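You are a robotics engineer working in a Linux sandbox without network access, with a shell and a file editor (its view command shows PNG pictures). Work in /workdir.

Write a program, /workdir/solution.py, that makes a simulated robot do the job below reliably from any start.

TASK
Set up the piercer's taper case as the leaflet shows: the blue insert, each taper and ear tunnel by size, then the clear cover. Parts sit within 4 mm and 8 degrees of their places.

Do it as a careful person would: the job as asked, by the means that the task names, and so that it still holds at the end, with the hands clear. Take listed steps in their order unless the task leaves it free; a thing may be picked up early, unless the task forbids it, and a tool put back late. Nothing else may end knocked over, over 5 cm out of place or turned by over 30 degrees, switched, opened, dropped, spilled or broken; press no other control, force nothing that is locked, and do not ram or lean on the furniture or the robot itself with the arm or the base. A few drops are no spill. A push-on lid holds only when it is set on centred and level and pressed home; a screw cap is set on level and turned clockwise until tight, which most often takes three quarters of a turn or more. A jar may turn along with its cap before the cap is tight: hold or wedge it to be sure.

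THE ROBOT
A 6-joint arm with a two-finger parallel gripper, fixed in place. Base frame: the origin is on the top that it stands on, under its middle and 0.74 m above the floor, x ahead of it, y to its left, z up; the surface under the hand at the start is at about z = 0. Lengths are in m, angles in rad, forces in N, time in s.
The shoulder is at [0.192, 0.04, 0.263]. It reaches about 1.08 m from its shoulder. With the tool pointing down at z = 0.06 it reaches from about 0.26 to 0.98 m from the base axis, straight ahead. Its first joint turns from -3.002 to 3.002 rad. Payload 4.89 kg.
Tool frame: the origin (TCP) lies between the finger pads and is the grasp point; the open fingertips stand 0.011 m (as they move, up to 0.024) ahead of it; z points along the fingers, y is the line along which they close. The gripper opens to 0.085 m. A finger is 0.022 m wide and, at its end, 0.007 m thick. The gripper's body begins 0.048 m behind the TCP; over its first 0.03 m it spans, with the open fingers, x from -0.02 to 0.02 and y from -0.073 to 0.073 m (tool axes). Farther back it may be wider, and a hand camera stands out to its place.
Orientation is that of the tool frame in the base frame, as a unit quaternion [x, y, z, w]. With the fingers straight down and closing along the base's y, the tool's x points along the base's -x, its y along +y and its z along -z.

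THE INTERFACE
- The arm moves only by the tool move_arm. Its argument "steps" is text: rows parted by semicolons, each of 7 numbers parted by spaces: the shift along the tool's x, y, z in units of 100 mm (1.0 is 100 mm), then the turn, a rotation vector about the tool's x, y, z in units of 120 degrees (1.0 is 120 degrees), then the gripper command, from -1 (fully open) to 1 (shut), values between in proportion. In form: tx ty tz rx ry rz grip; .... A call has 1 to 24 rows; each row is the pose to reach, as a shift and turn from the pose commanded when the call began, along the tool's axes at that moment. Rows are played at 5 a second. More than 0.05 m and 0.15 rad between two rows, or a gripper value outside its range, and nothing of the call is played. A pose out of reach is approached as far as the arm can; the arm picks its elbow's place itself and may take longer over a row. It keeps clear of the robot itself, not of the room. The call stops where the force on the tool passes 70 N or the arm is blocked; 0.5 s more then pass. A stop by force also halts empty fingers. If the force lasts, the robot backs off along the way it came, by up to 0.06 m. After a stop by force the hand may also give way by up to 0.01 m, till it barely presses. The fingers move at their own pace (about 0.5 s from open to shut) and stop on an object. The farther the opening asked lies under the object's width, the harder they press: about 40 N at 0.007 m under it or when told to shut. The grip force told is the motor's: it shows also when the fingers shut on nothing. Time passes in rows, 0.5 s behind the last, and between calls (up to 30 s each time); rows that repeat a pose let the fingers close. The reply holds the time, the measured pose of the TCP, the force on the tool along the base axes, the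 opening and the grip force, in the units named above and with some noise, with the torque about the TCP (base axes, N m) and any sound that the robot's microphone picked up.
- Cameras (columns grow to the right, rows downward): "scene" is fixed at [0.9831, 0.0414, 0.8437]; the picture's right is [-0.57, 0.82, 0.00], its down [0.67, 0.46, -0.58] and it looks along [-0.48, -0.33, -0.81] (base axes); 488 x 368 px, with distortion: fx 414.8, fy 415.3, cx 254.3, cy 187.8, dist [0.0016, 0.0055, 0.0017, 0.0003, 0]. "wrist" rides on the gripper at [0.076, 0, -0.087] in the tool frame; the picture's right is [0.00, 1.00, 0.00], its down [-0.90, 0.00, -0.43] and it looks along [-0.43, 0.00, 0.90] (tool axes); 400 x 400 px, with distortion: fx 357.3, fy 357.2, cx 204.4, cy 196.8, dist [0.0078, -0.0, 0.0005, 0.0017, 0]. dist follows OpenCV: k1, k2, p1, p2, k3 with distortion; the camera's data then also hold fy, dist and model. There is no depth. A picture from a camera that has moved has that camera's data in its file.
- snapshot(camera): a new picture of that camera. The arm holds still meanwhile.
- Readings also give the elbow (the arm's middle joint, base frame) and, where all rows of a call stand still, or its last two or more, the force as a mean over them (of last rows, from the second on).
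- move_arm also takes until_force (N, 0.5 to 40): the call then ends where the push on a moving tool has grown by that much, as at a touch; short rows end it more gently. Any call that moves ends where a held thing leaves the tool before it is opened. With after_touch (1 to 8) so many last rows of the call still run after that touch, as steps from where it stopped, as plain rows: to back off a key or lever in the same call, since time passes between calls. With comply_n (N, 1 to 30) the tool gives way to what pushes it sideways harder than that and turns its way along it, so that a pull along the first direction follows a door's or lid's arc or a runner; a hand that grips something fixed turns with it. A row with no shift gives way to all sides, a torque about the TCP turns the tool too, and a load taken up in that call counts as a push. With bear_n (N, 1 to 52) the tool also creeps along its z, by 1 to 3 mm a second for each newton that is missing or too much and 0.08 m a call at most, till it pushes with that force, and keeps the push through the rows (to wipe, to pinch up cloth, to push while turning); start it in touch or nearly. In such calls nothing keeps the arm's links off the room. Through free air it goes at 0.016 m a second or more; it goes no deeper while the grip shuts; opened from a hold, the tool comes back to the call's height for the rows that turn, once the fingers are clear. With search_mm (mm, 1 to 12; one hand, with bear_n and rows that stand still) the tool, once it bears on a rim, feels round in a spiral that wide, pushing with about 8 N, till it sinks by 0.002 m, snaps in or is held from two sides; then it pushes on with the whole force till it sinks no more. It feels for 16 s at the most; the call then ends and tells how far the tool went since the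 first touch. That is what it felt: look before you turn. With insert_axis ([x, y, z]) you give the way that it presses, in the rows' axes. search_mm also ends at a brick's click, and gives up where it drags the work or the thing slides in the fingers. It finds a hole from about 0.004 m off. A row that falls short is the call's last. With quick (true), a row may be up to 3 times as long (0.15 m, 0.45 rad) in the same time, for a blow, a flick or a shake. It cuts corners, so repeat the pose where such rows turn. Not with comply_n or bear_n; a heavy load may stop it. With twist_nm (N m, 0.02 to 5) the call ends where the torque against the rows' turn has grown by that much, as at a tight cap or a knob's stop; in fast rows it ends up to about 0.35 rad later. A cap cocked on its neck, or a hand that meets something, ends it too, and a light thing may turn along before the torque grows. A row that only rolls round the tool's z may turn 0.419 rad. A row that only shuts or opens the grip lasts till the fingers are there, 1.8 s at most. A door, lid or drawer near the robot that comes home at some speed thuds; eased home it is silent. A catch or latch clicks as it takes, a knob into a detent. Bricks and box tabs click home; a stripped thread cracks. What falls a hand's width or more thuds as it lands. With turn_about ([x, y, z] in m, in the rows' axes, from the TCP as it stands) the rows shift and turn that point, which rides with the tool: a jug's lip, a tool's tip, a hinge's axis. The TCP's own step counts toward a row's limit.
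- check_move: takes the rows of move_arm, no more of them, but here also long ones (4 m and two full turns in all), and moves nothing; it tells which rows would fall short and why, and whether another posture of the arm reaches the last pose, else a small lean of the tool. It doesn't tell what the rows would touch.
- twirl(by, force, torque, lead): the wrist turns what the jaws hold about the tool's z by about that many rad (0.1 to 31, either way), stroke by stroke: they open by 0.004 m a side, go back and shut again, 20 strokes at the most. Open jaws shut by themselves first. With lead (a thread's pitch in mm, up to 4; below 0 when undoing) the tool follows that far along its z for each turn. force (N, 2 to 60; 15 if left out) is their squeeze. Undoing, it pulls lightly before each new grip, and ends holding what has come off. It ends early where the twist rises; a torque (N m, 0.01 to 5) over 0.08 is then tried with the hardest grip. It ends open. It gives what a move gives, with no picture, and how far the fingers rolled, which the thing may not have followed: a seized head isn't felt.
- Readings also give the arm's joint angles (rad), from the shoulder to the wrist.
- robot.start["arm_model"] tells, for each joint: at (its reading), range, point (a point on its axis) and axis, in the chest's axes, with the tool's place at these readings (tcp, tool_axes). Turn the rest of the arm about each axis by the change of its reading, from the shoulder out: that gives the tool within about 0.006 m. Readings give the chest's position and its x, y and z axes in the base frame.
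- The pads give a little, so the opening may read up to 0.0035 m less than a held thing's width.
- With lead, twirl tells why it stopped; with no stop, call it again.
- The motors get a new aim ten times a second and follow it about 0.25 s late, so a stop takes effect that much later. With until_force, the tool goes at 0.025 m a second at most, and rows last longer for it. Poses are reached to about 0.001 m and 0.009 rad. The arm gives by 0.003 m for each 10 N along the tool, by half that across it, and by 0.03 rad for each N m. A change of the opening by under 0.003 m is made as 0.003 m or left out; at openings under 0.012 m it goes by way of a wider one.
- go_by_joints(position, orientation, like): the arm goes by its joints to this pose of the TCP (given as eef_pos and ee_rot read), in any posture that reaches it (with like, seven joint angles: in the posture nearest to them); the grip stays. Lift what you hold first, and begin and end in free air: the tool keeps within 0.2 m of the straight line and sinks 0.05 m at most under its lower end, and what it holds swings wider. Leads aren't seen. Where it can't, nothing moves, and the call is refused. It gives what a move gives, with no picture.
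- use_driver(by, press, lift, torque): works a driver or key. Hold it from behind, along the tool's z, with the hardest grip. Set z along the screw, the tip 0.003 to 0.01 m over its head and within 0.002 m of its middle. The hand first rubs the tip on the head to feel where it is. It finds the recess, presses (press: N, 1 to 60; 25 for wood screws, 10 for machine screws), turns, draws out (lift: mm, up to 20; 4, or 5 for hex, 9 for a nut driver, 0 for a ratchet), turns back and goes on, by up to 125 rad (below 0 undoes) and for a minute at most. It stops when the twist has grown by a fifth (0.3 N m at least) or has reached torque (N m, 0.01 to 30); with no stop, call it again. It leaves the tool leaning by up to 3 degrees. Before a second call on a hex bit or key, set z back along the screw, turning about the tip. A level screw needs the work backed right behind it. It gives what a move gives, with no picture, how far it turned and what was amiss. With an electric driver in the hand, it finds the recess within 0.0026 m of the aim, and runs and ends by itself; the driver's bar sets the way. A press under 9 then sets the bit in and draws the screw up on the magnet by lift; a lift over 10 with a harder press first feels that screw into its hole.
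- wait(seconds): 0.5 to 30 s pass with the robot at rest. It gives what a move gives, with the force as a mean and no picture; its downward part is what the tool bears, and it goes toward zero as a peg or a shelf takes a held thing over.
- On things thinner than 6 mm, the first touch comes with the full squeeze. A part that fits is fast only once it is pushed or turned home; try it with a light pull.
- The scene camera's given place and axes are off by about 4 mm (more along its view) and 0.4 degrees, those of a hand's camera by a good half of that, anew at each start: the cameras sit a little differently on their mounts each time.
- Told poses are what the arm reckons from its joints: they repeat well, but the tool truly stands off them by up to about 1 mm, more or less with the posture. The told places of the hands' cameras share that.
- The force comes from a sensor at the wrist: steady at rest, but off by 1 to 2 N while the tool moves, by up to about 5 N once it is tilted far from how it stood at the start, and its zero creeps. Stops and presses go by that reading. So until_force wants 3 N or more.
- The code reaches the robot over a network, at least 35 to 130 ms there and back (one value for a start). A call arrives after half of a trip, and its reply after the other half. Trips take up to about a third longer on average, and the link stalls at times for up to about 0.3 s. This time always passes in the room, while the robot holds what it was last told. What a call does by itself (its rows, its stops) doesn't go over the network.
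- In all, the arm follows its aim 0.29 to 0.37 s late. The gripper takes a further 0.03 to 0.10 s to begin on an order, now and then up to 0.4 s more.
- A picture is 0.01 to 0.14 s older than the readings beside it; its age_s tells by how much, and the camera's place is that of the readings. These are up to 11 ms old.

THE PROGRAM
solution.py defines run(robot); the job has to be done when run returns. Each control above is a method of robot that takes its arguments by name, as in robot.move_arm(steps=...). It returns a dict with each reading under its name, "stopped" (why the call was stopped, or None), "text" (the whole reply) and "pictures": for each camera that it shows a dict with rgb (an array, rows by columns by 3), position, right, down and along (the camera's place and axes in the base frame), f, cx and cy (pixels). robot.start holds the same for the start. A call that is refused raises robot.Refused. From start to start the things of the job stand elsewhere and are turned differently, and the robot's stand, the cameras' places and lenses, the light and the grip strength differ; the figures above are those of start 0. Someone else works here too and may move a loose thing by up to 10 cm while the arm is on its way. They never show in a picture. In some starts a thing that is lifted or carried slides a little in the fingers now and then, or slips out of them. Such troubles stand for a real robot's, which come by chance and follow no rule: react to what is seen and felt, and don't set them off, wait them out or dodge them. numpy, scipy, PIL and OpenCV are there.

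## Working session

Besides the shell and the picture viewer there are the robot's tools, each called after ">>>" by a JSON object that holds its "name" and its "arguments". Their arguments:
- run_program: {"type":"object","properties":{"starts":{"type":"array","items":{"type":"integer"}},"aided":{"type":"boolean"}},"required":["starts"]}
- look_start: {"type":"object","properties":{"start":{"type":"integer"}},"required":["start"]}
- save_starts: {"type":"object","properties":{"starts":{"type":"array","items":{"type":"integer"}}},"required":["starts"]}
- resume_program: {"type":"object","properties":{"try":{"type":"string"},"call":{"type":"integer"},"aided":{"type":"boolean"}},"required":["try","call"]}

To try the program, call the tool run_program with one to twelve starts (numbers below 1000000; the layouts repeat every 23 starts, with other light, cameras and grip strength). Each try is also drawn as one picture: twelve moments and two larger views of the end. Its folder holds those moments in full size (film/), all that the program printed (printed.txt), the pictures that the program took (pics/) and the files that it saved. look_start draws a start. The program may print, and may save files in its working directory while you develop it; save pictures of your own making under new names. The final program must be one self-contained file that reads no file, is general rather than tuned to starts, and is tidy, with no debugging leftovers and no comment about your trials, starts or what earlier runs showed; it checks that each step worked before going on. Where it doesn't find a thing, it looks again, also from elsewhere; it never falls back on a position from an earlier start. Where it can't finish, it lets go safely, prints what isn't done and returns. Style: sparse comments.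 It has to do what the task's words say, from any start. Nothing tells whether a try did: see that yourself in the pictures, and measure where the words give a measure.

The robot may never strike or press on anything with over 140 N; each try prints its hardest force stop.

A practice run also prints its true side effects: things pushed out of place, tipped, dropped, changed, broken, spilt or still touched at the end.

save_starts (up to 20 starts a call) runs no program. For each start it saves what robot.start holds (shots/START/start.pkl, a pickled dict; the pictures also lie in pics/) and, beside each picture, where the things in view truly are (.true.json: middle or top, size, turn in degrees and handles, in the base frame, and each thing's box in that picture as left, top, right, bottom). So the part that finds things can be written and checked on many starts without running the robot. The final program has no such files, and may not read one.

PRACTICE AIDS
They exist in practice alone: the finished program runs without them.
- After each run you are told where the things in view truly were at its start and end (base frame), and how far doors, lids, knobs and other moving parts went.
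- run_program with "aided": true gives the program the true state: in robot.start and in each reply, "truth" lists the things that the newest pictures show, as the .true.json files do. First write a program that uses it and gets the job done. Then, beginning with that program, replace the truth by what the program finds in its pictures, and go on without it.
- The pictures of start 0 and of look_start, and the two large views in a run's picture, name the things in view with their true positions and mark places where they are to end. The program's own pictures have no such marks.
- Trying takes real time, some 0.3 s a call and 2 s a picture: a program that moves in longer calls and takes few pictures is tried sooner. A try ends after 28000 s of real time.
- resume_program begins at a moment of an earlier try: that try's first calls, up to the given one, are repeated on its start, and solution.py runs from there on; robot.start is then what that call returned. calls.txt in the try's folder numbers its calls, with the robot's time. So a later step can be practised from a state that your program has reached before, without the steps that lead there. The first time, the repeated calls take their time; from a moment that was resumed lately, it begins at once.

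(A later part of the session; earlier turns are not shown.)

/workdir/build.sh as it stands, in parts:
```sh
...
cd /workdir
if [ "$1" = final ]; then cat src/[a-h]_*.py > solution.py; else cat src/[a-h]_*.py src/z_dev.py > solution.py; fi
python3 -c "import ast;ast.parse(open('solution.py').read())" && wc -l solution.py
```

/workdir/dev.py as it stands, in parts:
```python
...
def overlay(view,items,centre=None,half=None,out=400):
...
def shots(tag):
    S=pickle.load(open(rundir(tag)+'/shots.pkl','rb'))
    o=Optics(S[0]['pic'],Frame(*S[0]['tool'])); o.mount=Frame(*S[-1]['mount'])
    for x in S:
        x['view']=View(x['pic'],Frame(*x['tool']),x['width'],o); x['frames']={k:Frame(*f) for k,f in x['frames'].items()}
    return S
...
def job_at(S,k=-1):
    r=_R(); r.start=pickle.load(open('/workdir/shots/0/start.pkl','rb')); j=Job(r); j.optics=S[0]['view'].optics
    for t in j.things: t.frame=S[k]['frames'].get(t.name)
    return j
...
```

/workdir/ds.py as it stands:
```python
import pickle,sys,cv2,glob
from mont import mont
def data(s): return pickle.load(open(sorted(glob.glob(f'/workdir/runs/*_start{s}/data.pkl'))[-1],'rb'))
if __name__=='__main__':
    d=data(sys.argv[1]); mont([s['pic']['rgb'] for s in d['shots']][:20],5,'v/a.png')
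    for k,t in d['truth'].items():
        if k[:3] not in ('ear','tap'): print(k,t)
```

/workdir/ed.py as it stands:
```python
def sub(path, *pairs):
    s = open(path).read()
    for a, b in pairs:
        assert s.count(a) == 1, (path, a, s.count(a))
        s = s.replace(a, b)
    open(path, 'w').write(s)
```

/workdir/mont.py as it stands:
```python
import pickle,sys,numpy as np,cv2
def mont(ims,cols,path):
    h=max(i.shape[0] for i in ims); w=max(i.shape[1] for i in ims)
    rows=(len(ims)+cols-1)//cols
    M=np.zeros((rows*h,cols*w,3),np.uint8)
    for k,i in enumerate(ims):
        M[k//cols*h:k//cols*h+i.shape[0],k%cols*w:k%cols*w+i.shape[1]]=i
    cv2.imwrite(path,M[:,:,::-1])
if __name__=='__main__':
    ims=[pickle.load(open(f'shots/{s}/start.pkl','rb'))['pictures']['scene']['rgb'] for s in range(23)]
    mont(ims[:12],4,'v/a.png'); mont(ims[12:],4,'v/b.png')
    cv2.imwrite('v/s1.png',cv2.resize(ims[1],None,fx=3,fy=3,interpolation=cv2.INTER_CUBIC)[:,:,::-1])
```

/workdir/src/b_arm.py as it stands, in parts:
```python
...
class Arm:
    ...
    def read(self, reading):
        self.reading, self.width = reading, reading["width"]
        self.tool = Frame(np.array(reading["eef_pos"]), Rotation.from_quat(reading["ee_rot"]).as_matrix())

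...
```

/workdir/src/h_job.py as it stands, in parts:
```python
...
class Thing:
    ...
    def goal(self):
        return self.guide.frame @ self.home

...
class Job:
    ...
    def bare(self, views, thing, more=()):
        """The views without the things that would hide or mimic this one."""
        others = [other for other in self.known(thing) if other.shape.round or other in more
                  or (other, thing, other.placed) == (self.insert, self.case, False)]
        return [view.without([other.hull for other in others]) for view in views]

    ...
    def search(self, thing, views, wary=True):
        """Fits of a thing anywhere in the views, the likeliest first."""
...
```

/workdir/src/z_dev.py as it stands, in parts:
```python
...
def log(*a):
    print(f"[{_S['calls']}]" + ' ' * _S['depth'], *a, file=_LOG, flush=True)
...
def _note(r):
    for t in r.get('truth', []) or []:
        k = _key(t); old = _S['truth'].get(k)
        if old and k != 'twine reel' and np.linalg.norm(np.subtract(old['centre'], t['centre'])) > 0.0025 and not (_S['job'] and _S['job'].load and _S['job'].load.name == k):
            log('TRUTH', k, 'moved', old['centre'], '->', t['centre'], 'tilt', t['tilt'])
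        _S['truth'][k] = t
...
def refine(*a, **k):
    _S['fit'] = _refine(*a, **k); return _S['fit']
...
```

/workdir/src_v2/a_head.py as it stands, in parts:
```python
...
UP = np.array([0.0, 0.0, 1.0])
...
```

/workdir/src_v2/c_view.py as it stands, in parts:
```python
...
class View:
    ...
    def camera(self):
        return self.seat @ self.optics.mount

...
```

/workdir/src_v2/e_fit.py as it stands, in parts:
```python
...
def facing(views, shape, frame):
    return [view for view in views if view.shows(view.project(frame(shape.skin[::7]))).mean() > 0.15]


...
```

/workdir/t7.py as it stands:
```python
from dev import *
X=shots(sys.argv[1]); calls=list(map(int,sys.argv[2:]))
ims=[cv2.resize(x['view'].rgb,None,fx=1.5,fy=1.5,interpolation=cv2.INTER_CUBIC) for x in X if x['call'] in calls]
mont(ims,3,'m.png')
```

```bash
cd /workdir && python3 - <<'E'
from ed import sub
sub('src/z_dev.py',("if old and k != 'twine reel' and","if old and any(w in k for w in ('taper','tunnel','case','cover','rack','board','insert','leaflet')) and"))
E
grep -v "CHECK\|way None" runs/018_start22/log.txt | awk -F'[][]' '($2>=262 && $2<=300) || ($2>=355 && $2<=385)|| ($2>=520 && $2<=545) || ($2>=630 && $2<=645)' | grep -v " settle \|search" | cut -c1-200 | head -70; python3 - <<'E'
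import sys; sys.path.insert(0,'/workdir')
from dev import *
X=shots('018_start22'); print([x['call'] for x in X if 360<x['call']<400 or 520<x['call']<645])
E
```

```text
[283]  track insert True q 0.75 (668.9,-118.5,11.5) yaw 46.0 tilt 0.0 err [-0.1 -0.5 -0.5] true yaw 46.0 tilt 0
[283]  seated 14 mm taper False q 0.15 (652.8,-134.2,42.9) tilt 0 err [-0.2 -1.2  0.9] true tilt 0 off [-0.6  0.7  1.4]
[283]  TROUBLE in install : the 14 mm taper does not stay in its place
[283] install 14 mm taper t=355.1 cpu=63
[292]  track insert True q 0.80 (668.8,-118.4,11.5) yaw 45.8 tilt 0.0 err [-0.2 -0.4 -0.5] true yaw 46.0 tilt 0
[292]  seated 14 mm taper True q 0.23 (652.9,-133.7,41.6) tilt 1 err [-0.1 -0.7 -0.4] true tilt 0 off [0.8 0.7 0.2]
[292] install 16 mm taper t=364.4 cpu=64
[355]   track 18 mm taper True q 0.59 (936.4,-325.0,46.2) tilt 0 err [ 0.4  1.  -0.8] true tilt 0
[357]   feel False off [-0.3  0.2  0.3] mrad [-3.   1.6  4.2] F [0.7, 0.8, 1.5] T [-0.13, 0.13, 0.01]
[358]   opening 0.0 -> 19.5 40.9
[358]  place 18 mm taper t=424.4 cpu=67
[358]   chose (704.7,-81.6,47.4) yaw -134 lean 10 gap 19.8
[359]   way (2, 'level 55')
[362]   hold slid 0.0 [ 5.2  0.  43.2] lean 10.0 w 6.3 (703.3,-83.1,95.5) tilt 1 err [ 9.3 27.9 44.5] true tilt 44
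[362]   track insert True q 0.71 (668.8,-118.2,11.5) yaw 45.7 tilt 0.0 err [-0.2 -0.2 -0.5] true yaw 46.0 tilt 0
[364]   hold slid 0.0 [ 5.2  0.  43.2] lean 10.0 w 6.3 (703.8,-83.7,94.4) tilt 1 err [ 9.8 28.3 44.4] true tilt 45
[364]   track insert True q 0.73 (668.7,-118.6,11.5) yaw 45.7 tilt 0.0 err [-0.3 -0.6 -0.5] true yaw 46.0 tilt 0
[365]   STOP stopped in row 3: the held thing left the tool; the commanded pose is now the measured one | [] F [-0.6, -0.1, 0.3] T [-0.02, -0.07, 0.03]
[365]   TROUBLE in place : the move ended early (stopped in row 3: the held thing left the tool)
[366] opening 14.0 -> 14.1 0.0
[367] released
[367] install 18 mm taper t=436.9 cpu=67
[527]   TROUBLE in pick : there is no free way
[527] install 18 mm taper t=532.3 cpu=101
[536]  located 18 mm taper (709.9,-118.9,13.3) tilt 99 err [-0.1  0.1  0.3] true tilt 99
[536]  pick 18 mm taper t=562.1 cpu=102
[536]   chose nothing
[536]   chose nothing
[536]   chose nothing
[536]   chose nothing
[536]   chose nothing
[536]   chose nothing
[536]   TROUBLE in pick : there is no room for the fingers at the 18 mm taper
[536] install 18 mm taper t=562.1 cpu=127
[545]  located 18 mm taper (709.7,-119.0,13.0) tilt 99 err [-0.3  0.   0. ] true tilt 99
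[545]  pick 18 mm taper t=597.9 cpu=128
[545]   chose nothing
[545]   chose nothing
[545]   chose nothing
[545]   chose nothing
[545]   chose (722.5,-104.9,32.2) yaw -132 lean 35 gap -3.0
[638]  located 18 mm taper (709.7,-118.9,13.1) tilt 99 err [-0.3  0.1  0.1] true tilt 99
[638]  pick 18 mm taper t=699.4 cpu=173
[638]   chose nothing
[638]   chose nothing
[638]   chose nothing
[638]   chose nothing
[638]   chose (711.2,-117.3,32.4) yaw -132 lean 30 gap -2.3
[641]   track 18 mm taper True q 0.44 (709.4,-119.5,13.1) tilt 99 err [-0.6 -0.5  0.1] true tilt 99
[643]   feel True off [ 0.7 -0.3 13.3] mrad [-2.5 -6.3 -1.5] F [-1.4, -1.6, 0.1] T [0.1, -0.19, 0.08]
[643]   TROUBLE in pick : something is in the way at the 18 mm taper
[643] install 18 mm taper t=726.4 cpu=192
[644]  TRUTH 16 mm taper moved [0.675, -0.108, 0.044] -> [0.679, -0.109, 0.043] tilt 0
[362, 364, 370, 373, 376, 391, 394, 530, 533, 536, 539, 542, 545, 560, 563, 566, 569, 575, 577, 608, 611, 614, 617, 632, 635, 638, 641]
```

```bash
cd /workdir && python3 t7.py 018_start22 362 364 530 533 536 641
```

```text
(no output)
```

View /workdir/m.png

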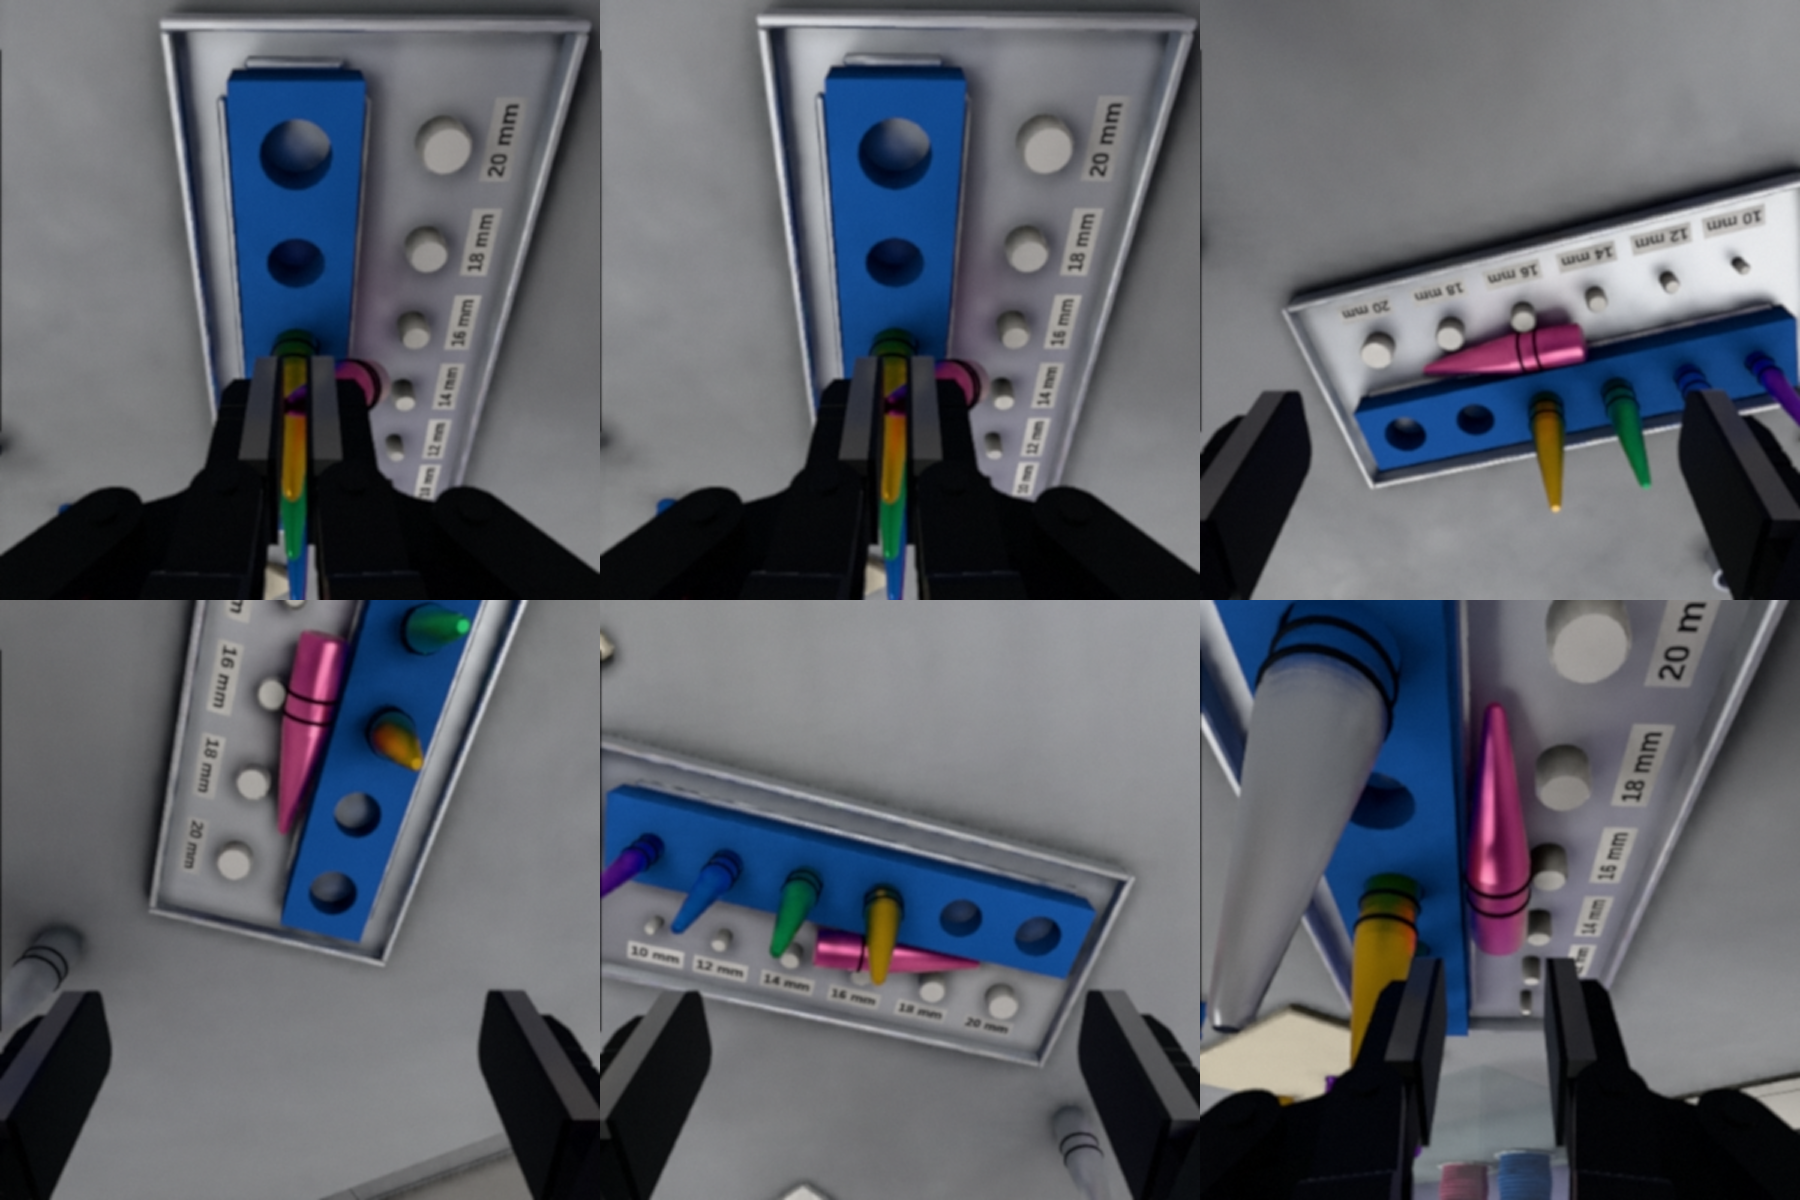

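```bash
cd /workdir && python3 - <<'E'
import glob,re,numpy as np,collections
D=collections.defaultdict(list)
for d in sorted(glob.glob('runs/01[58]_*')):
    if d.endswith('018_start2'): continue
    for l in open(d+'/log.txt'):
        m=re.search(r'(seated|track) (.*) (True|False) q (\S+) .*err \[(.*?)\]',l)
        if m:
            e=np.array(m.group(5).split(),float)
            if np.linalg.norm(e)<3.5: D[m.group(1),m.group(2)].append((float(m.group(4)),d[5:].replace('_start','/'),l[1:l.index(']')]))
for k in sorted(D):
    v=sorted(D[k]); print(k,len(v),'med',v[len(v)//2][0],v[:3])
E
```

```text
('seated', '10 mm ear tunnel') 39 med 0.73 [(0.64, '015/10', '568'), (0.64, '015/6', '633'), (0.64, '018/19', '478')]
('seated', '10 mm taper') 41 med 0.48 [(0.33, '015/9', '689'), (0.36, '018/15', '757'), (0.38, '015/10', '568')]
('seated', '12 mm ear tunnel') 39 med 0.72 [(0.61, '018/13', '619'), (0.65, '015/6', '633'), (0.66, '018/19', '694')]
('seated', '12 mm taper') 41 med 0.44 [(0.29, '018/16', '270'), (0.3, '018/22', '231'), (0.31, '018/13', '206')]
('seated', '14 mm ear tunnel') 39 med 0.62 [(0.5, '015/6', '633'), (0.54, '018/13', '619'), (0.55, '015/0', '573')]
('seated', '14 mm taper') 42 med 0.39 [(0.15, '018/22', '283'), (0.23, '018/22', '292'), (0.27, '018/16', '311')]
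('seated', '16 mm ear tunnel') 38 med 0.65 [(0.56, '015/6', '633'), (0.58, '018/12', '742'), (0.59, '015/0', '573')]
('seated', '16 mm taper') 41 med 0.3 [(0.15, '018/22', '343'), (0.16, '018/15', '692'), (0.18, '015/1', '730')]
('seated', '18 mm ear tunnel') 39 med 0.57 [(0.43, '018/12', '742'), (0.44, '015/6', '633'), (0.44, '018/13', '619')]
('seated', '18 mm taper') 40 med 0.45 [(0.31, '018/16', '377'), (0.36, '018/12', '364'), (0.37, '015/1', '229')]
('seated', '20 mm ear tunnel') 40 med 0.53 [(0.29, '018/12', '742'), (0.34, '018/16', '773'), (0.4, '015/6', '633')]
('seated', '20 mm taper') 40 med 0.59 [(0.4, '018/22', '608'), (0.49, '015/6', '633'), (0.49, '018/19', '694')]
('seated', 'cover') 18 med 0.68 [(0.54, '018/13', '661'), (0.58, '015/6', '669'), (0.6, '018/12', '812')]
('seated', 'insert') 21 med 0.81 [(0.38, '018/20', '151'), (0.39, '018/16', '138'), (0.44, '018/13', '140')]
('track', '10 mm ear tunnel') 23 med 0.61 [(0.44, '018/13', '350'), (0.5, '015/1', '267'), (0.51, '015/10', '284')]
('track', '10 mm taper') 29 med 0.52 [(0.2, '018/22', '177'), (0.37, '018/22', '144'), (0.41, '018/16', '216')]
('track', '12 mm ear tunnel') 26 med 0.64 [(0.43, '018/16', '461'), (0.5, '015/1', '297'), (0.5, '015/1', '325')]
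('track', '12 mm taper') 27 med 0.55 [(0.48, '015/2', '112'), (0.51, '018/19', '258'), (0.52, '018/12', '243')]
('track', '14 mm ear tunnel') 25 med 0.67 [(0.36, '018/18', '656'), (0.5, '018/12', '495'), (0.53, '015/9', '540')]
('track', '14 mm taper') 26 med 0.56 [(0.47, '015/6', '190'), (0.5, '018/18', '392'), (0.51, '015/0', '157')]
('track', '16 mm ear tunnel') 23 med 0.71 [(0.46, '015/5', '356'), (0.49, '015/10', '372'), (0.54, '018/13', '449')]
('track', '16 mm taper') 23 med 0.6 [(0.52, '015/9', '209'), (0.54, '018/16', '323'), (0.56, '015/1', '180')]
('track', '18 mm ear tunnel') 27 med 0.65 [(0.48, '015/6', '415'), (0.53, '015/2', '358'), (0.54, '018/13', '482')]
('track', '18 mm taper') 30 med 0.56 [(0.39, '018/22', '782'), (0.41, '018/22', '712'), (0.41, '018/22', '766')]
('track', '20 mm ear tunnel') 24 med 0.63 [(0.44, '018/20', '646'), (0.46, '015/7', '430'), (0.5, '018/15', '631')]
('track', '20 mm taper') 22 med 0.42 [(0.26, '018/22', '569'), (0.28, '015/1', '238'), (0.28, '015/2', '228')]
('track', 'case') 677 med 0.78 [(0.52, '018/13', '661'), (0.53, '018/19', '737'), (0.57, '015/6', '669')]
('track', 'cover') 19 med 0.57 [(0.51, '015/10', '578'), (0.52, '015/6', '643'), (0.52, '018/12', '781')]
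('track', 'insert') 656 med 0.73 [(0.38, '015/1', '730'), (0.38, '015/1', '730'), (0.38, '015/1', '730')]
```

```bash
cd /workdir && grep -h "left the tool" runs/01[0-8]_*/log.txt | grep -c STOP; python3 - <<'E'
import glob,re
for d in sorted(glob.glob('/workdir/runs/01[58]_*')):
    L=open(d+'/log.txt').read().split('\n'); cur=''
    n=0
    for i,l in enumerate(L):
        m=re.search(r'install (.*) t=',l)
        if m: cur=m.group(1)
        if 'opening 0.0 ->' in l: g=l; n+=1
        if 'STOP' in l and 'left the tool' in l:
            nx=[x for x in L[i:] if 'located '+cur in x][:1]
            print(d[14:],cur,'grip#',n,g[:g.index(']')+1],g.split('->')[1],l[:32],'=>',nx[0].split(cur)[1][:36] if nx else None)
        m=re.search(r'hold slid (\S+) .* w (\S+)',l)
        if m and (abs(float(m.group(1)))>1.2 or abs(float(m.group(2))-float(g.split('->')[1].split()[0]))>1): print('     slide',d[14:],cur,'grip#',n,m.group(1),m.group(2),g.split('->')[1], l[l.index('err'):][:24])
E
```

```text
17
015_start0 insert grip# 1 [51]  38.0 39.3 [52]   STOP stopped in row 4: th =>  (552.1,-337.7,7.5) yaw 178.1 tilt 0
015_start1 12 mm ear tunnel grip# 9 [300]  15.6 40.8 [302]  STOP stopped in row 16: t =>  (548.3,-300.7,8.1) tilt 90 err [0.3
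015_start10 insert grip# 1 [51]  38.0 40.4 [52]   STOP stopped in row 4: th =>  (566.5,-249.7,7.5) yaw 3.3 tilt 0.0
015_start11 14 mm taper grip# 4 [146]  15.5 31.0 [147]   STOP stopped in row 4: t =>  (957.1,-274.9,15.1) tilt 101 err [ 
015_start11 16 mm taper grip# 5 [284]  17.5 31.0 [285]   STOP stopped in row 4: t =>  (958.9,-194.8,44.8) tilt 0 err [-0.
015_start6 14 mm taper grip# 4 [148]  15.6 32.7 [150]   STOP stopped in row 11:  =>  (745.3,-211.7,11.6) tilt 82 err [ 0
015_start8 20 mm taper grip# 8 [276]  21.2 35.0 [278]   STOP stopped in row 12:  => None
015_start9 18 mm taper grip# 6 [266]  19.4 38.0 [268]   STOP stopped in row 7: t =>  (814.1,-135.3,10.0) tilt 90 err [ 0
015_start9 18 mm taper grip# 7 [295]  19.4 38.1 [296]   STOP stopped in row 4: t =>  (814.0,-132.9,8.2) tilt 99 err [0. 
     slide 018_start13 18 mm taper grip# 6 -1.5 19.2  19.5 35.3 err [-0.2  0.1  1.3] tru
     slide 018_start13 18 mm taper grip# 6 -1.5 19.2  19.5 35.3 err [-0.4  0.4  0.8] tru
     slide 018_start14 14 mm ear tunnel grip# 14 3.0 16.8  16.8 37.9 err [-0.5  0.1 -3.7] tru
018_start15 16 mm taper grip# 5 [262]  17.7 34.9 [264]   STOP stopped in row 9: t =>  (984.0,-145.4,11.1) tilt 95 err [ 0
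018_start17 insert grip# 1 [73]  38.0 35.9 [80]   STOP stopped in row 5: th => None
     slide 018_start19 18 mm taper grip# 8 -1.5 19.5  19.5 31.8 err [-0.4 -0.3  1.4] tru
     slide 018_start19 10 mm ear tunnel grip# 10 -3.7 13.1  13.1 31.4 err [-0.3  1.   4.4] tru
     slide 018_start19 10 mm ear tunnel grip# 10 -3.7 13.1  13.1 31.4 err [-0.4  0.2  5. ] tru
     slide 018_start2 18 mm taper grip# 6 -1.5 19.6  19.6 41.8 err [ 1.1 -0.7  0.8] tru
     slide 018_start2 20 mm taper grip# 7 1.5 21.3  21.6 42.1 err [ 2.5 -0.  -2.7] tru
     slide 018_start2 20 mm taper grip# 7 1.5 21.3  21.6 42.1 err [ 2.9 -0.2 -2.5] tru
     slide 018_start2 20 mm taper grip# 7 1.5 21.3  21.6 42.1 err [ 2.8  0.1 -2.4] tru
     slide 018_start2 20 mm taper grip# 7 1.5 21.3  21.6 42.1 err [ 2.6 -0.  -3. ] tru
018_start2 cover grip# 15 [923]  16.0 42.1 [925]   STOP stopped in row 5: t => None
018_start2 20 mm ear tunnel grip# 20 [2317]  22.4 41.7 [2325]   STOP stopped in row 2:  =>  (804.9,-206.9,15.9) tilt 88 err [20
     slide 018_start20 14 mm taper grip# 5 -1.5 15.5  15.5 42.1 err [0.5 0.5 1.3] true t
     slide 018_start20 14 mm taper grip# 5 -1.5 15.5  15.5 42.1 err [-0.1  0.8  0.6] tru
018_start21 insert grip# 2 [248]  37.9 32.8 [262] STOP stopped in row 5: the =>  (596.6,-89.3,7.5) yaw 9.2 tilt 0.0 
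     slide 018_start22 14 mm taper grip# 6 2.3 15.6  15.6 40.5 err [-0.5 -0.1  1.3] tru
     slide 018_start22 14 mm taper grip# 6 2.3 15.6  15.6 40.5 err [-1.1 -0.2  0.9] tru
     slide 018_start22 18 mm taper grip# 8 0.0 6.3  19.5 40.9 err [ 9.3 27.9 44.5] tru
     slide 018_start22 18 mm taper grip# 8 0.0 6.3  19.5 40.9 err [ 9.8 28.3 44.4] tru
018_start22 18 mm taper grip# 8 [358]  19.5 40.9 [365]   STOP stopped in row 3: t =>  (709.7,-119.1,13.6) tilt 99 err [-0
     slide 018_start22 20 mm taper grip# 9 -1.5 21.6  21.6 41.1 err [0.2 0.7 1.6] true t
```

```bash
cd /workdir && cat > t23.py <<'E'
from dev import *
ims=[]
for tag,call,name in (('018_start22',283,'14 mm taper'),('018_start22',343,'16 mm taper'),('018_start15',692,'16 mm taper')):
    X=shots(tag); k=[i for i,x in enumerate(X) if x['call']==call][0]
    j=job_at(X,k+1); t=[t for t in j.things if t.name==name][0]
    V=j.bare([x['view'] for x in X[k-2:k+1]],t)
    for v in V: ims.append(overlay(v,[(t.shape,t.goal)],t.goal([0,0,.04]),90,400))
mont(ims,3,'m.png')
E
python3 t23.py
```

```text
(no output)
```

View /workdir/m.png

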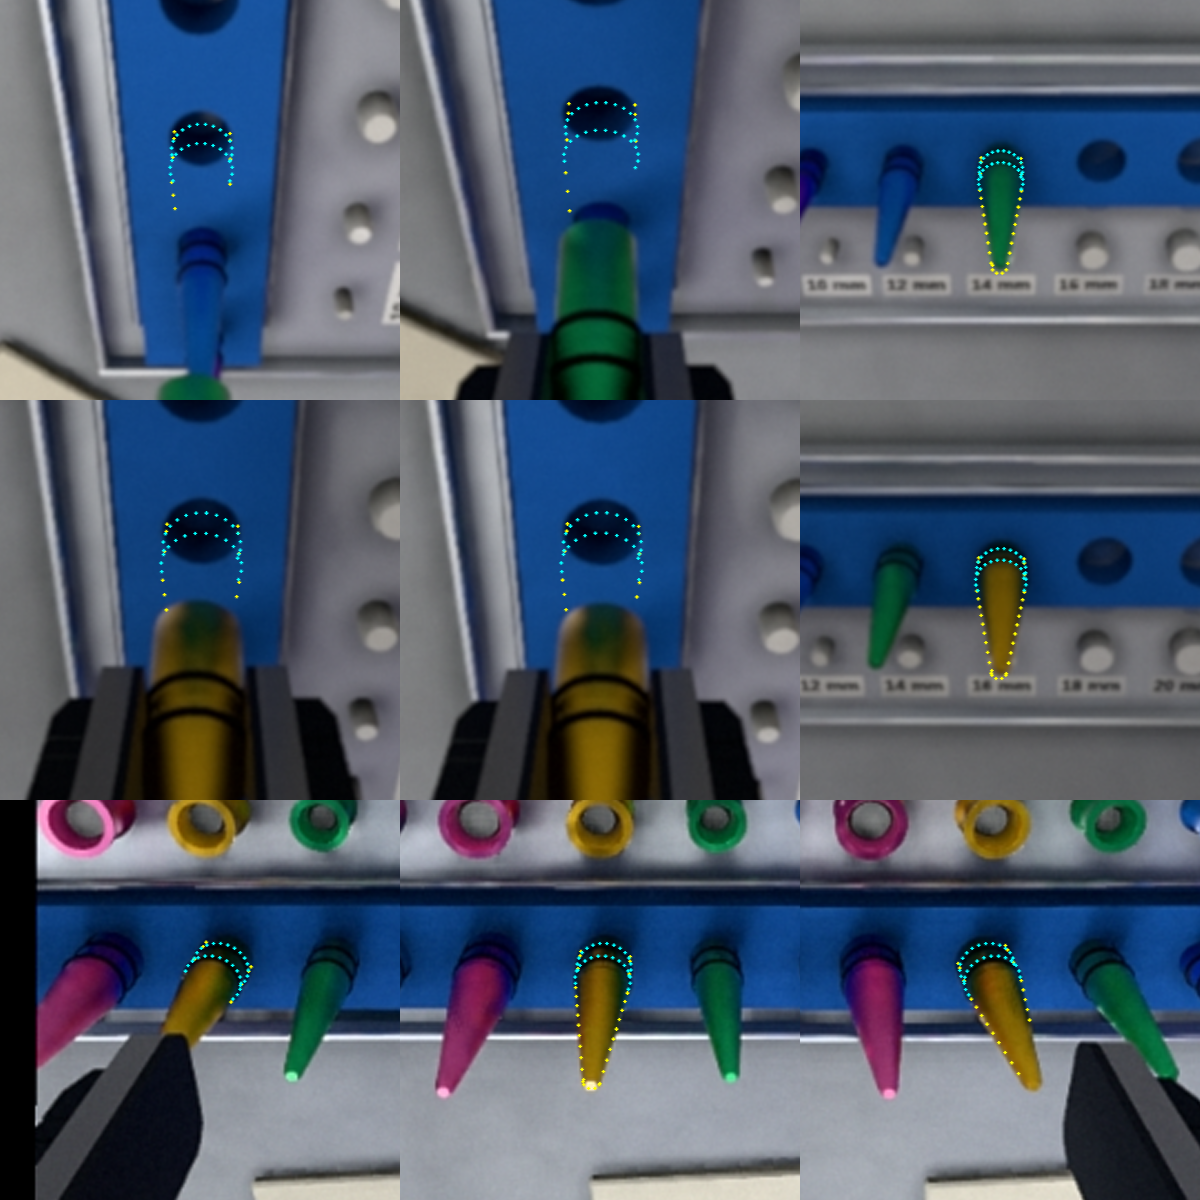

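```bash
cd /workdir && cat > t24.py <<'E'
from dev import *
import collections
D=collections.defaultdict(list)
for d in sorted(glob.glob('runs/01[58]_*')):
    tag=d[5:]
    if tag in('018_start2','018_start17','018_start21'): continue
    X=shots(tag); groups=[]
    for k,x in enumerate(X):
        if 'confirm' in x['stack']:
            if groups and groups[-1][-1]==k-1 and len(groups[-1])<3: groups[-1].append(k)
            else: groups.append([k])
    for g in groups:
        if g[-1]+1>=len(X): continue
        j=job_at(X,g[-1]+1); V=[X[k]['view'] for k in g]; tr=X[g[-1]]['truth']
        if 'cover' in X[g[-1]+1]['placed'] or 'insert' not in X[g[0]]['placed']: continue
        c=np.mean([v.camera([0,0,.22]) for v in V],0)
        for t in j.tapers+j.tunnels:
            if t.name not in tr or np.linalg.norm((t.goal.p-c)[:2])>.075: continue
            there=np.linalg.norm(t.goal(t.shape.length/2*UP)-tr[t.name]['centre'])<.004
            W=facing(j.bare(V,t),t.shape,t.goal)
            fit=refine(t.shape,t.goal,W,(1,1,.5,3,3,3),reaches=(3,2,1.5))
            D[t.name,there].append(round(float(fit.quality),2))
        for v in V: v.layers={}
for k in sorted(D):
    v=sorted(D[k]); print(k,len(v),v[:4],v[len(v)//2],v[-4:])
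E
time python3 t24.py
```

```text
('10 mm ear tunnel', np.False_) 53 [-0.07, -0.07, -0.06, -0.05] -0.0 [0.06, 0.07, 0.08, 0.14]
('10 mm ear tunnel', np.True_) 47 [0.64, 0.67, 0.7, 0.7] 0.77 [0.83, 0.83, 0.84, 0.84]
('10 mm taper', np.True_) 98 [0.25, 0.31, 0.33, 0.36] 0.47 [0.59, 0.59, 0.6, 0.61]
('12 mm ear tunnel', np.False_) 92 [-0.1, -0.1, -0.1, -0.1] -0.02 [0.06, 0.07, 0.08, 0.08]
('12 mm ear tunnel', np.True_) 44 [0.61, 0.68, 0.69, 0.7] 0.74 [0.8, 0.83, 0.83, 0.86]
('12 mm taper', np.False_) 21 [-0.42, -0.36, -0.31, -0.3] -0.26 [-0.22, -0.22, -0.18, -0.18]
('12 mm taper', np.True_) 113 [0.25, 0.26, 0.26, 0.26] 0.39 [0.51, 0.51, 0.52, 0.57]
('14 mm ear tunnel', np.False_) 110 [-0.12, -0.12, -0.11, -0.11] -0.05 [0.05, 0.06, 0.07, 0.08]
('14 mm ear tunnel', np.True_) 43 [0.55, 0.56, 0.57, 0.58] 0.62 [0.74, 0.74, 0.75, 0.75]
('14 mm taper', np.False_) 30 [-0.36, -0.26, -0.25, -0.25] -0.18 [-0.17, -0.17, -0.16, -0.16]
('14 mm taper', np.True_) 122 [0.12, 0.12, 0.15, 0.16] 0.35 [0.5, 0.51, 0.56, 0.57]
('16 mm ear tunnel', np.False_) 108 [-0.15, -0.14, -0.14, -0.13] -0.07 [0.04, 0.05, 0.06, 0.06]
('16 mm ear tunnel', np.True_) 46 [0.54, 0.57, 0.58, 0.58] 0.64 [0.74, 0.74, 0.76, 0.78]
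('16 mm taper', np.False_) 32 [-0.36, -0.27, -0.25, -0.24] -0.19 [-0.17, -0.16, -0.16, -0.15]
('16 mm taper', np.True_) 123 [0.09, 0.11, 0.13, 0.14] 0.31 [0.5, 0.5, 0.5, 0.54]
('18 mm ear tunnel', np.False_) 94 [-0.17, -0.15, -0.14, -0.14] -0.07 [0.03, 0.04, 0.05, 0.06]
('18 mm ear tunnel', np.True_) 40 [0.41, 0.45, 0.48, 0.48] 0.58 [0.69, 0.71, 0.72, 0.73]
('18 mm taper', np.False_) 33 [-0.37, -0.23, -0.23, -0.23] -0.19 [-0.16, -0.15, -0.12, -0.11]
('18 mm taper', np.True_) 105 [0.26, 0.28, 0.29, 0.29] 0.42 [0.54, 0.55, 0.57, 0.58]
('20 mm ear tunnel', np.False_) 80 [0.06, 0.06, 0.06, 0.06] 0.11 [0.17, 0.18, 0.19, 0.21]
('20 mm ear tunnel', np.True_) 20 [0.43, 0.44, 0.44, 0.45] 0.55 [0.58, 0.59, 0.61, 0.61]
('20 mm taper', np.False_) 30 [-0.2, -0.06, -0.05, -0.05] -0.01 [0.03, 0.03, 0.04, 0.06]
('20 mm taper', np.True_) 71 [0.4, 0.44, 0.46, 0.48] 0.58 [0.67, 0.67, 0.68, 0.69]
real	1m16.720s
user	1m14.196s
sys	0m2.027s
```

```bash
cd /workdir && grep -v "CHECK\|way None" runs/018_start18/log.txt | awk -F'[][]' '($2>=138 && $2<=170)' | grep -v "search" | cut -c1-170 | head -14; grep -h "seated insert" runs/018_start{20,16,13}/log.txt | cut -c1-150; python3 - <<'E'
import glob,re,numpy as np,collections
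D=collections.defaultdict(list)
for d in sorted(glob.glob('runs/01[58]_*')):
    prev=None
    for l in open(d+'/log.txt'):
        m=re.search(r'settle (.*) q (\S+) .*err \[(.*?)\]',l)
        if m: prev=(m.group(1),float(m.group(2)),np.linalg.norm(np.array(m.group(3).split(),float)))
        m=re.search(r'located (.*?) \(',l)
        if m and prev and prev[0]==m.group(1): D[prev[0],bool(prev[2]<4)].append((prev[1],d[5:].replace('_start','/'),l[1:l.index(']')]))
for k in sorted(D):
    v=sorted(D[k]); print(k,len(v),'med',v[len(v)//2][0],v[:2] if k[1] else v[-3:])
E
```

```text
[141]   settle insert q 0.92 (680.3,-300.5,7.5) yaw 149.9 tilt 0.0 err [-0.7  0.5 -0.5] true yaw 150.0 tilt 0
[141]  located insert (680.3,-300.5,7.5) yaw 149.9 tilt 0.0 err [-0.7  0.5 -0.5] true yaw 150.0 tilt 0
[141]  pick insert t=159.0 cpu=40
[141]   chose (678.6,-299.5,31.0) yaw -210 lean -10 gap 21.9
[143]   TRUTH insert moved [0.681, -0.301, 0.008] -> [0.744, -0.292, 0.008] tilt 0
[144]   track insert False q -0.01 (680.3,-300.5,7.5) yaw 149.9 tilt 0.0 err [-63.7  -8.5  -0.5] true yaw 151.0 tilt 0
[144]   TROUBLE in pick : the insert is no longer where it was
[144] install insert t=164.4 cpu=40
[151]  seated insert True q 0.38 (518.9,-135.7,11.5) yaw -83.1 tilt 0.0 err [-0.1  0.3 -0.5] true yaw -83.0 tilt 0 off [-0.4 -0.2  0. ]
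[138]  seated insert True q 0.39 (587.4,-112.0,11.5) yaw -88.8 tilt 0.0 err [ 0.4 -1.  -0.5] true yaw -89.0 tilt 0 off [0.7 0.3 0. ]
[140]  seated insert True q 0.44 (616.6,-213.3,11.5) yaw 178.6 tilt 0.0 err [ 0.6 -0.3 -0.5] true yaw 179.0 tilt 0 off [-0.8  0.2  0. ]
('10 mm ear tunnel', True) 29 med 0.74 [(0.63, '015/9', '477'), (0.63, '018/12', '416')]
('10 mm taper', True) 30 med 0.6 [(0.37, '018/22', '174'), (0.44, '018/16', '180')]
('12 mm ear tunnel', True) 29 med 0.76 [(0.64, '018/2', '1346'), (0.65, '015/2', '291')]
('12 mm taper', True) 28 med 0.62 [(0.53, '018/16', '246'), (0.53, '018/19', '190')]
('14 mm ear tunnel', True) 27 med 0.71 [(0.49, '015/9', '537'), (0.55, '018/2', '1508')]
('14 mm taper', True) 30 med 0.59 [(0.43, '015/2', '138'), (0.44, '015/6', '142')]
('16 mm ear tunnel', False) 2 med 0.85 [(0.83, '015/1', '416'), (0.85, '015/5', '372')]
('16 mm ear tunnel', True) 25 med 0.79 [(0.66, '018/2', '1661'), (0.67, '015/5', '353')]
('16 mm taper', False) 1 med 0.46 [(0.46, '018/15', '293')]
('16 mm taper', True) 24 med 0.68 [(0.56, '018/16', '320'), (0.58, '018/19', '329')]
('18 mm ear tunnel', True) 29 med 0.76 [(0.49, '018/2', '1823'), (0.67, '015/6', '412')]
('18 mm taper', False) 1 med 0.37 [(0.37, '018/22', '815')]
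('18 mm taper', True) 40 med 0.59 [(0.41, '018/22', '683'), (0.46, '018/22', '779')]
('20 mm ear tunnel', False) 15 med 0.43 [(0.56, '018/2', '3630'), (0.56, '018/2', '3989'), (0.57, '018/2', '4100')]
('20 mm ear tunnel', True) 26 med 0.73 [(0.59, '018/20', '643'), (0.69, '015/4', '407')]
('20 mm taper', True) 47 med 0.5 [(0.39, '018/12', '383'), (0.4, '018/22', '58')]
('cover', True) 25 med 0.66 [(0.48, '018/12', '778'), (0.49, '018/18', '1038')]
('insert', False) 4 med 0.4 [(0.39, '015/10', '561'), (0.4, '015/0', '567'), (0.42, '015/1', '724')]
('insert', True) 51 med 0.91 [(0.61, '015/7', '475'), (0.62, '015/3', '460')]
```

```bash
cd /workdir && grep -h -A7 "^\[416\] *settle 16 mm ear" runs/015_start1/log.txt | cut -c1-170;  grep -h -B3 -A7 "^\[372\] *settle 16 mm ear" runs/015_start5/log.txt | cut -c1-170; grep -v "CHECK\|way None" runs/018_start15/log.txt | grep -A9 "^\[293\] *settle" | cut -c1-170
```

```text
[416]   settle 16 mm ear tunnel q 0.83 (542.5,-259.8,8.0) tilt 0 err [  2.5   0.2 -12. ] true tilt 172
[416]  located 16 mm ear tunnel (542.5,-259.8,8.0) tilt 0 err [  2.5   0.2 -12. ] true tilt 172
[416]  pick 16 mm ear tunnel t=750.5 cpu=71
[416]   chose (542.5,-259.8,25.4) yaw -180 lean 0 gap 15.2
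[419]   track 16 mm ear tunnel True q 0.72 (541.8,-260.0,8.0) tilt 0 err [  1.8  -0.  -12. ] true tilt 172
[421]   feel False off [ 0.  -0.2 -0.2] mrad [-2. -2. -6.] F [0.6, -1.0, 0.0] T [0.14, 0.05, -0.01]
[422]   TRUTH 16 mm ear tunnel moved [0.54, -0.26, 0.02] -> [0.543, -0.26, 0.008] tilt 180
[422]   opening 0.0 -> 19.6 40.6
[365]  opening 25.5 -> 25.4 0.1
[366]  released
[366] install 16 mm ear tunnel t=611.3 cpu=54
[372]   settle 16 mm ear tunnel q 0.85 (520.8,-300.5,8.0) tilt 0 err [ 0.8 -0.5 -7. ] true tilt 179
[372]  located 16 mm ear tunnel (520.8,-300.5,8.0) tilt 0 err [ 0.8 -0.5 -7. ] true tilt 179
[372]  pick 16 mm ear tunnel t=622.3 cpu=54
[372]   chose (520.8,-300.5,25.4) yaw -180 lean 0 gap 15.2
[375]   track 16 mm ear tunnel True q 0.74 (520.5,-301.0,8.0) tilt 0 err [ 0.5 -1.  -7. ] true tilt 179
[377]   feel False off [0.7 0.  0. ] mrad [ 6. -2. -4.] F [0.0, 0.5, 0.4] T [-0.07, 0.02, 0.02]
[378]   TRUTH 16 mm ear tunnel moved [0.52, -0.3, 0.015] -> [0.521, -0.3, 0.008] tilt 180
[378]   opening 0.0 -> 19.5 37.4
[293]   settle 16 mm taper q 0.46 (984.0,-145.4,11.1) tilt 95 err [ 0.  -7.4  2.1] true tilt 101
[293]  located 16 mm taper (984.0,-145.4,11.1) tilt 95 err [ 0.  -7.4  2.1] true tilt 101
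[293]  pick 16 mm taper t=363.6 cpu=54
[293]   chose (984.7,-152.7,33.4) yaw -85 lean 35 gap 10.4
[296]   track 16 mm taper True q 0.28 (984.1,-145.1,11.1) tilt 95 err [ 0.1 -7.1  2.1] true tilt 101
[298]   feel False off [-0.4  0.2  0.2] mrad [-0.5 -3.1  0. ] F [-0.2, -2.2, -1.7] T [0.1, 0.06, 0.04]
[299]   opening 0.0 -> 17.7 34.8
[299]  chose (760.0,-121.7,29.6) yaw -90 lean -60 gap 17.5
[300]  way (2, 'level 105')
[302]  feel False off [-0.1 -0.1  0.3] mrad [-2.4 -5.4 -1.4] F [-1.2, 1.0, 3.1] T [-0.58, -0.27, -0.25]
```

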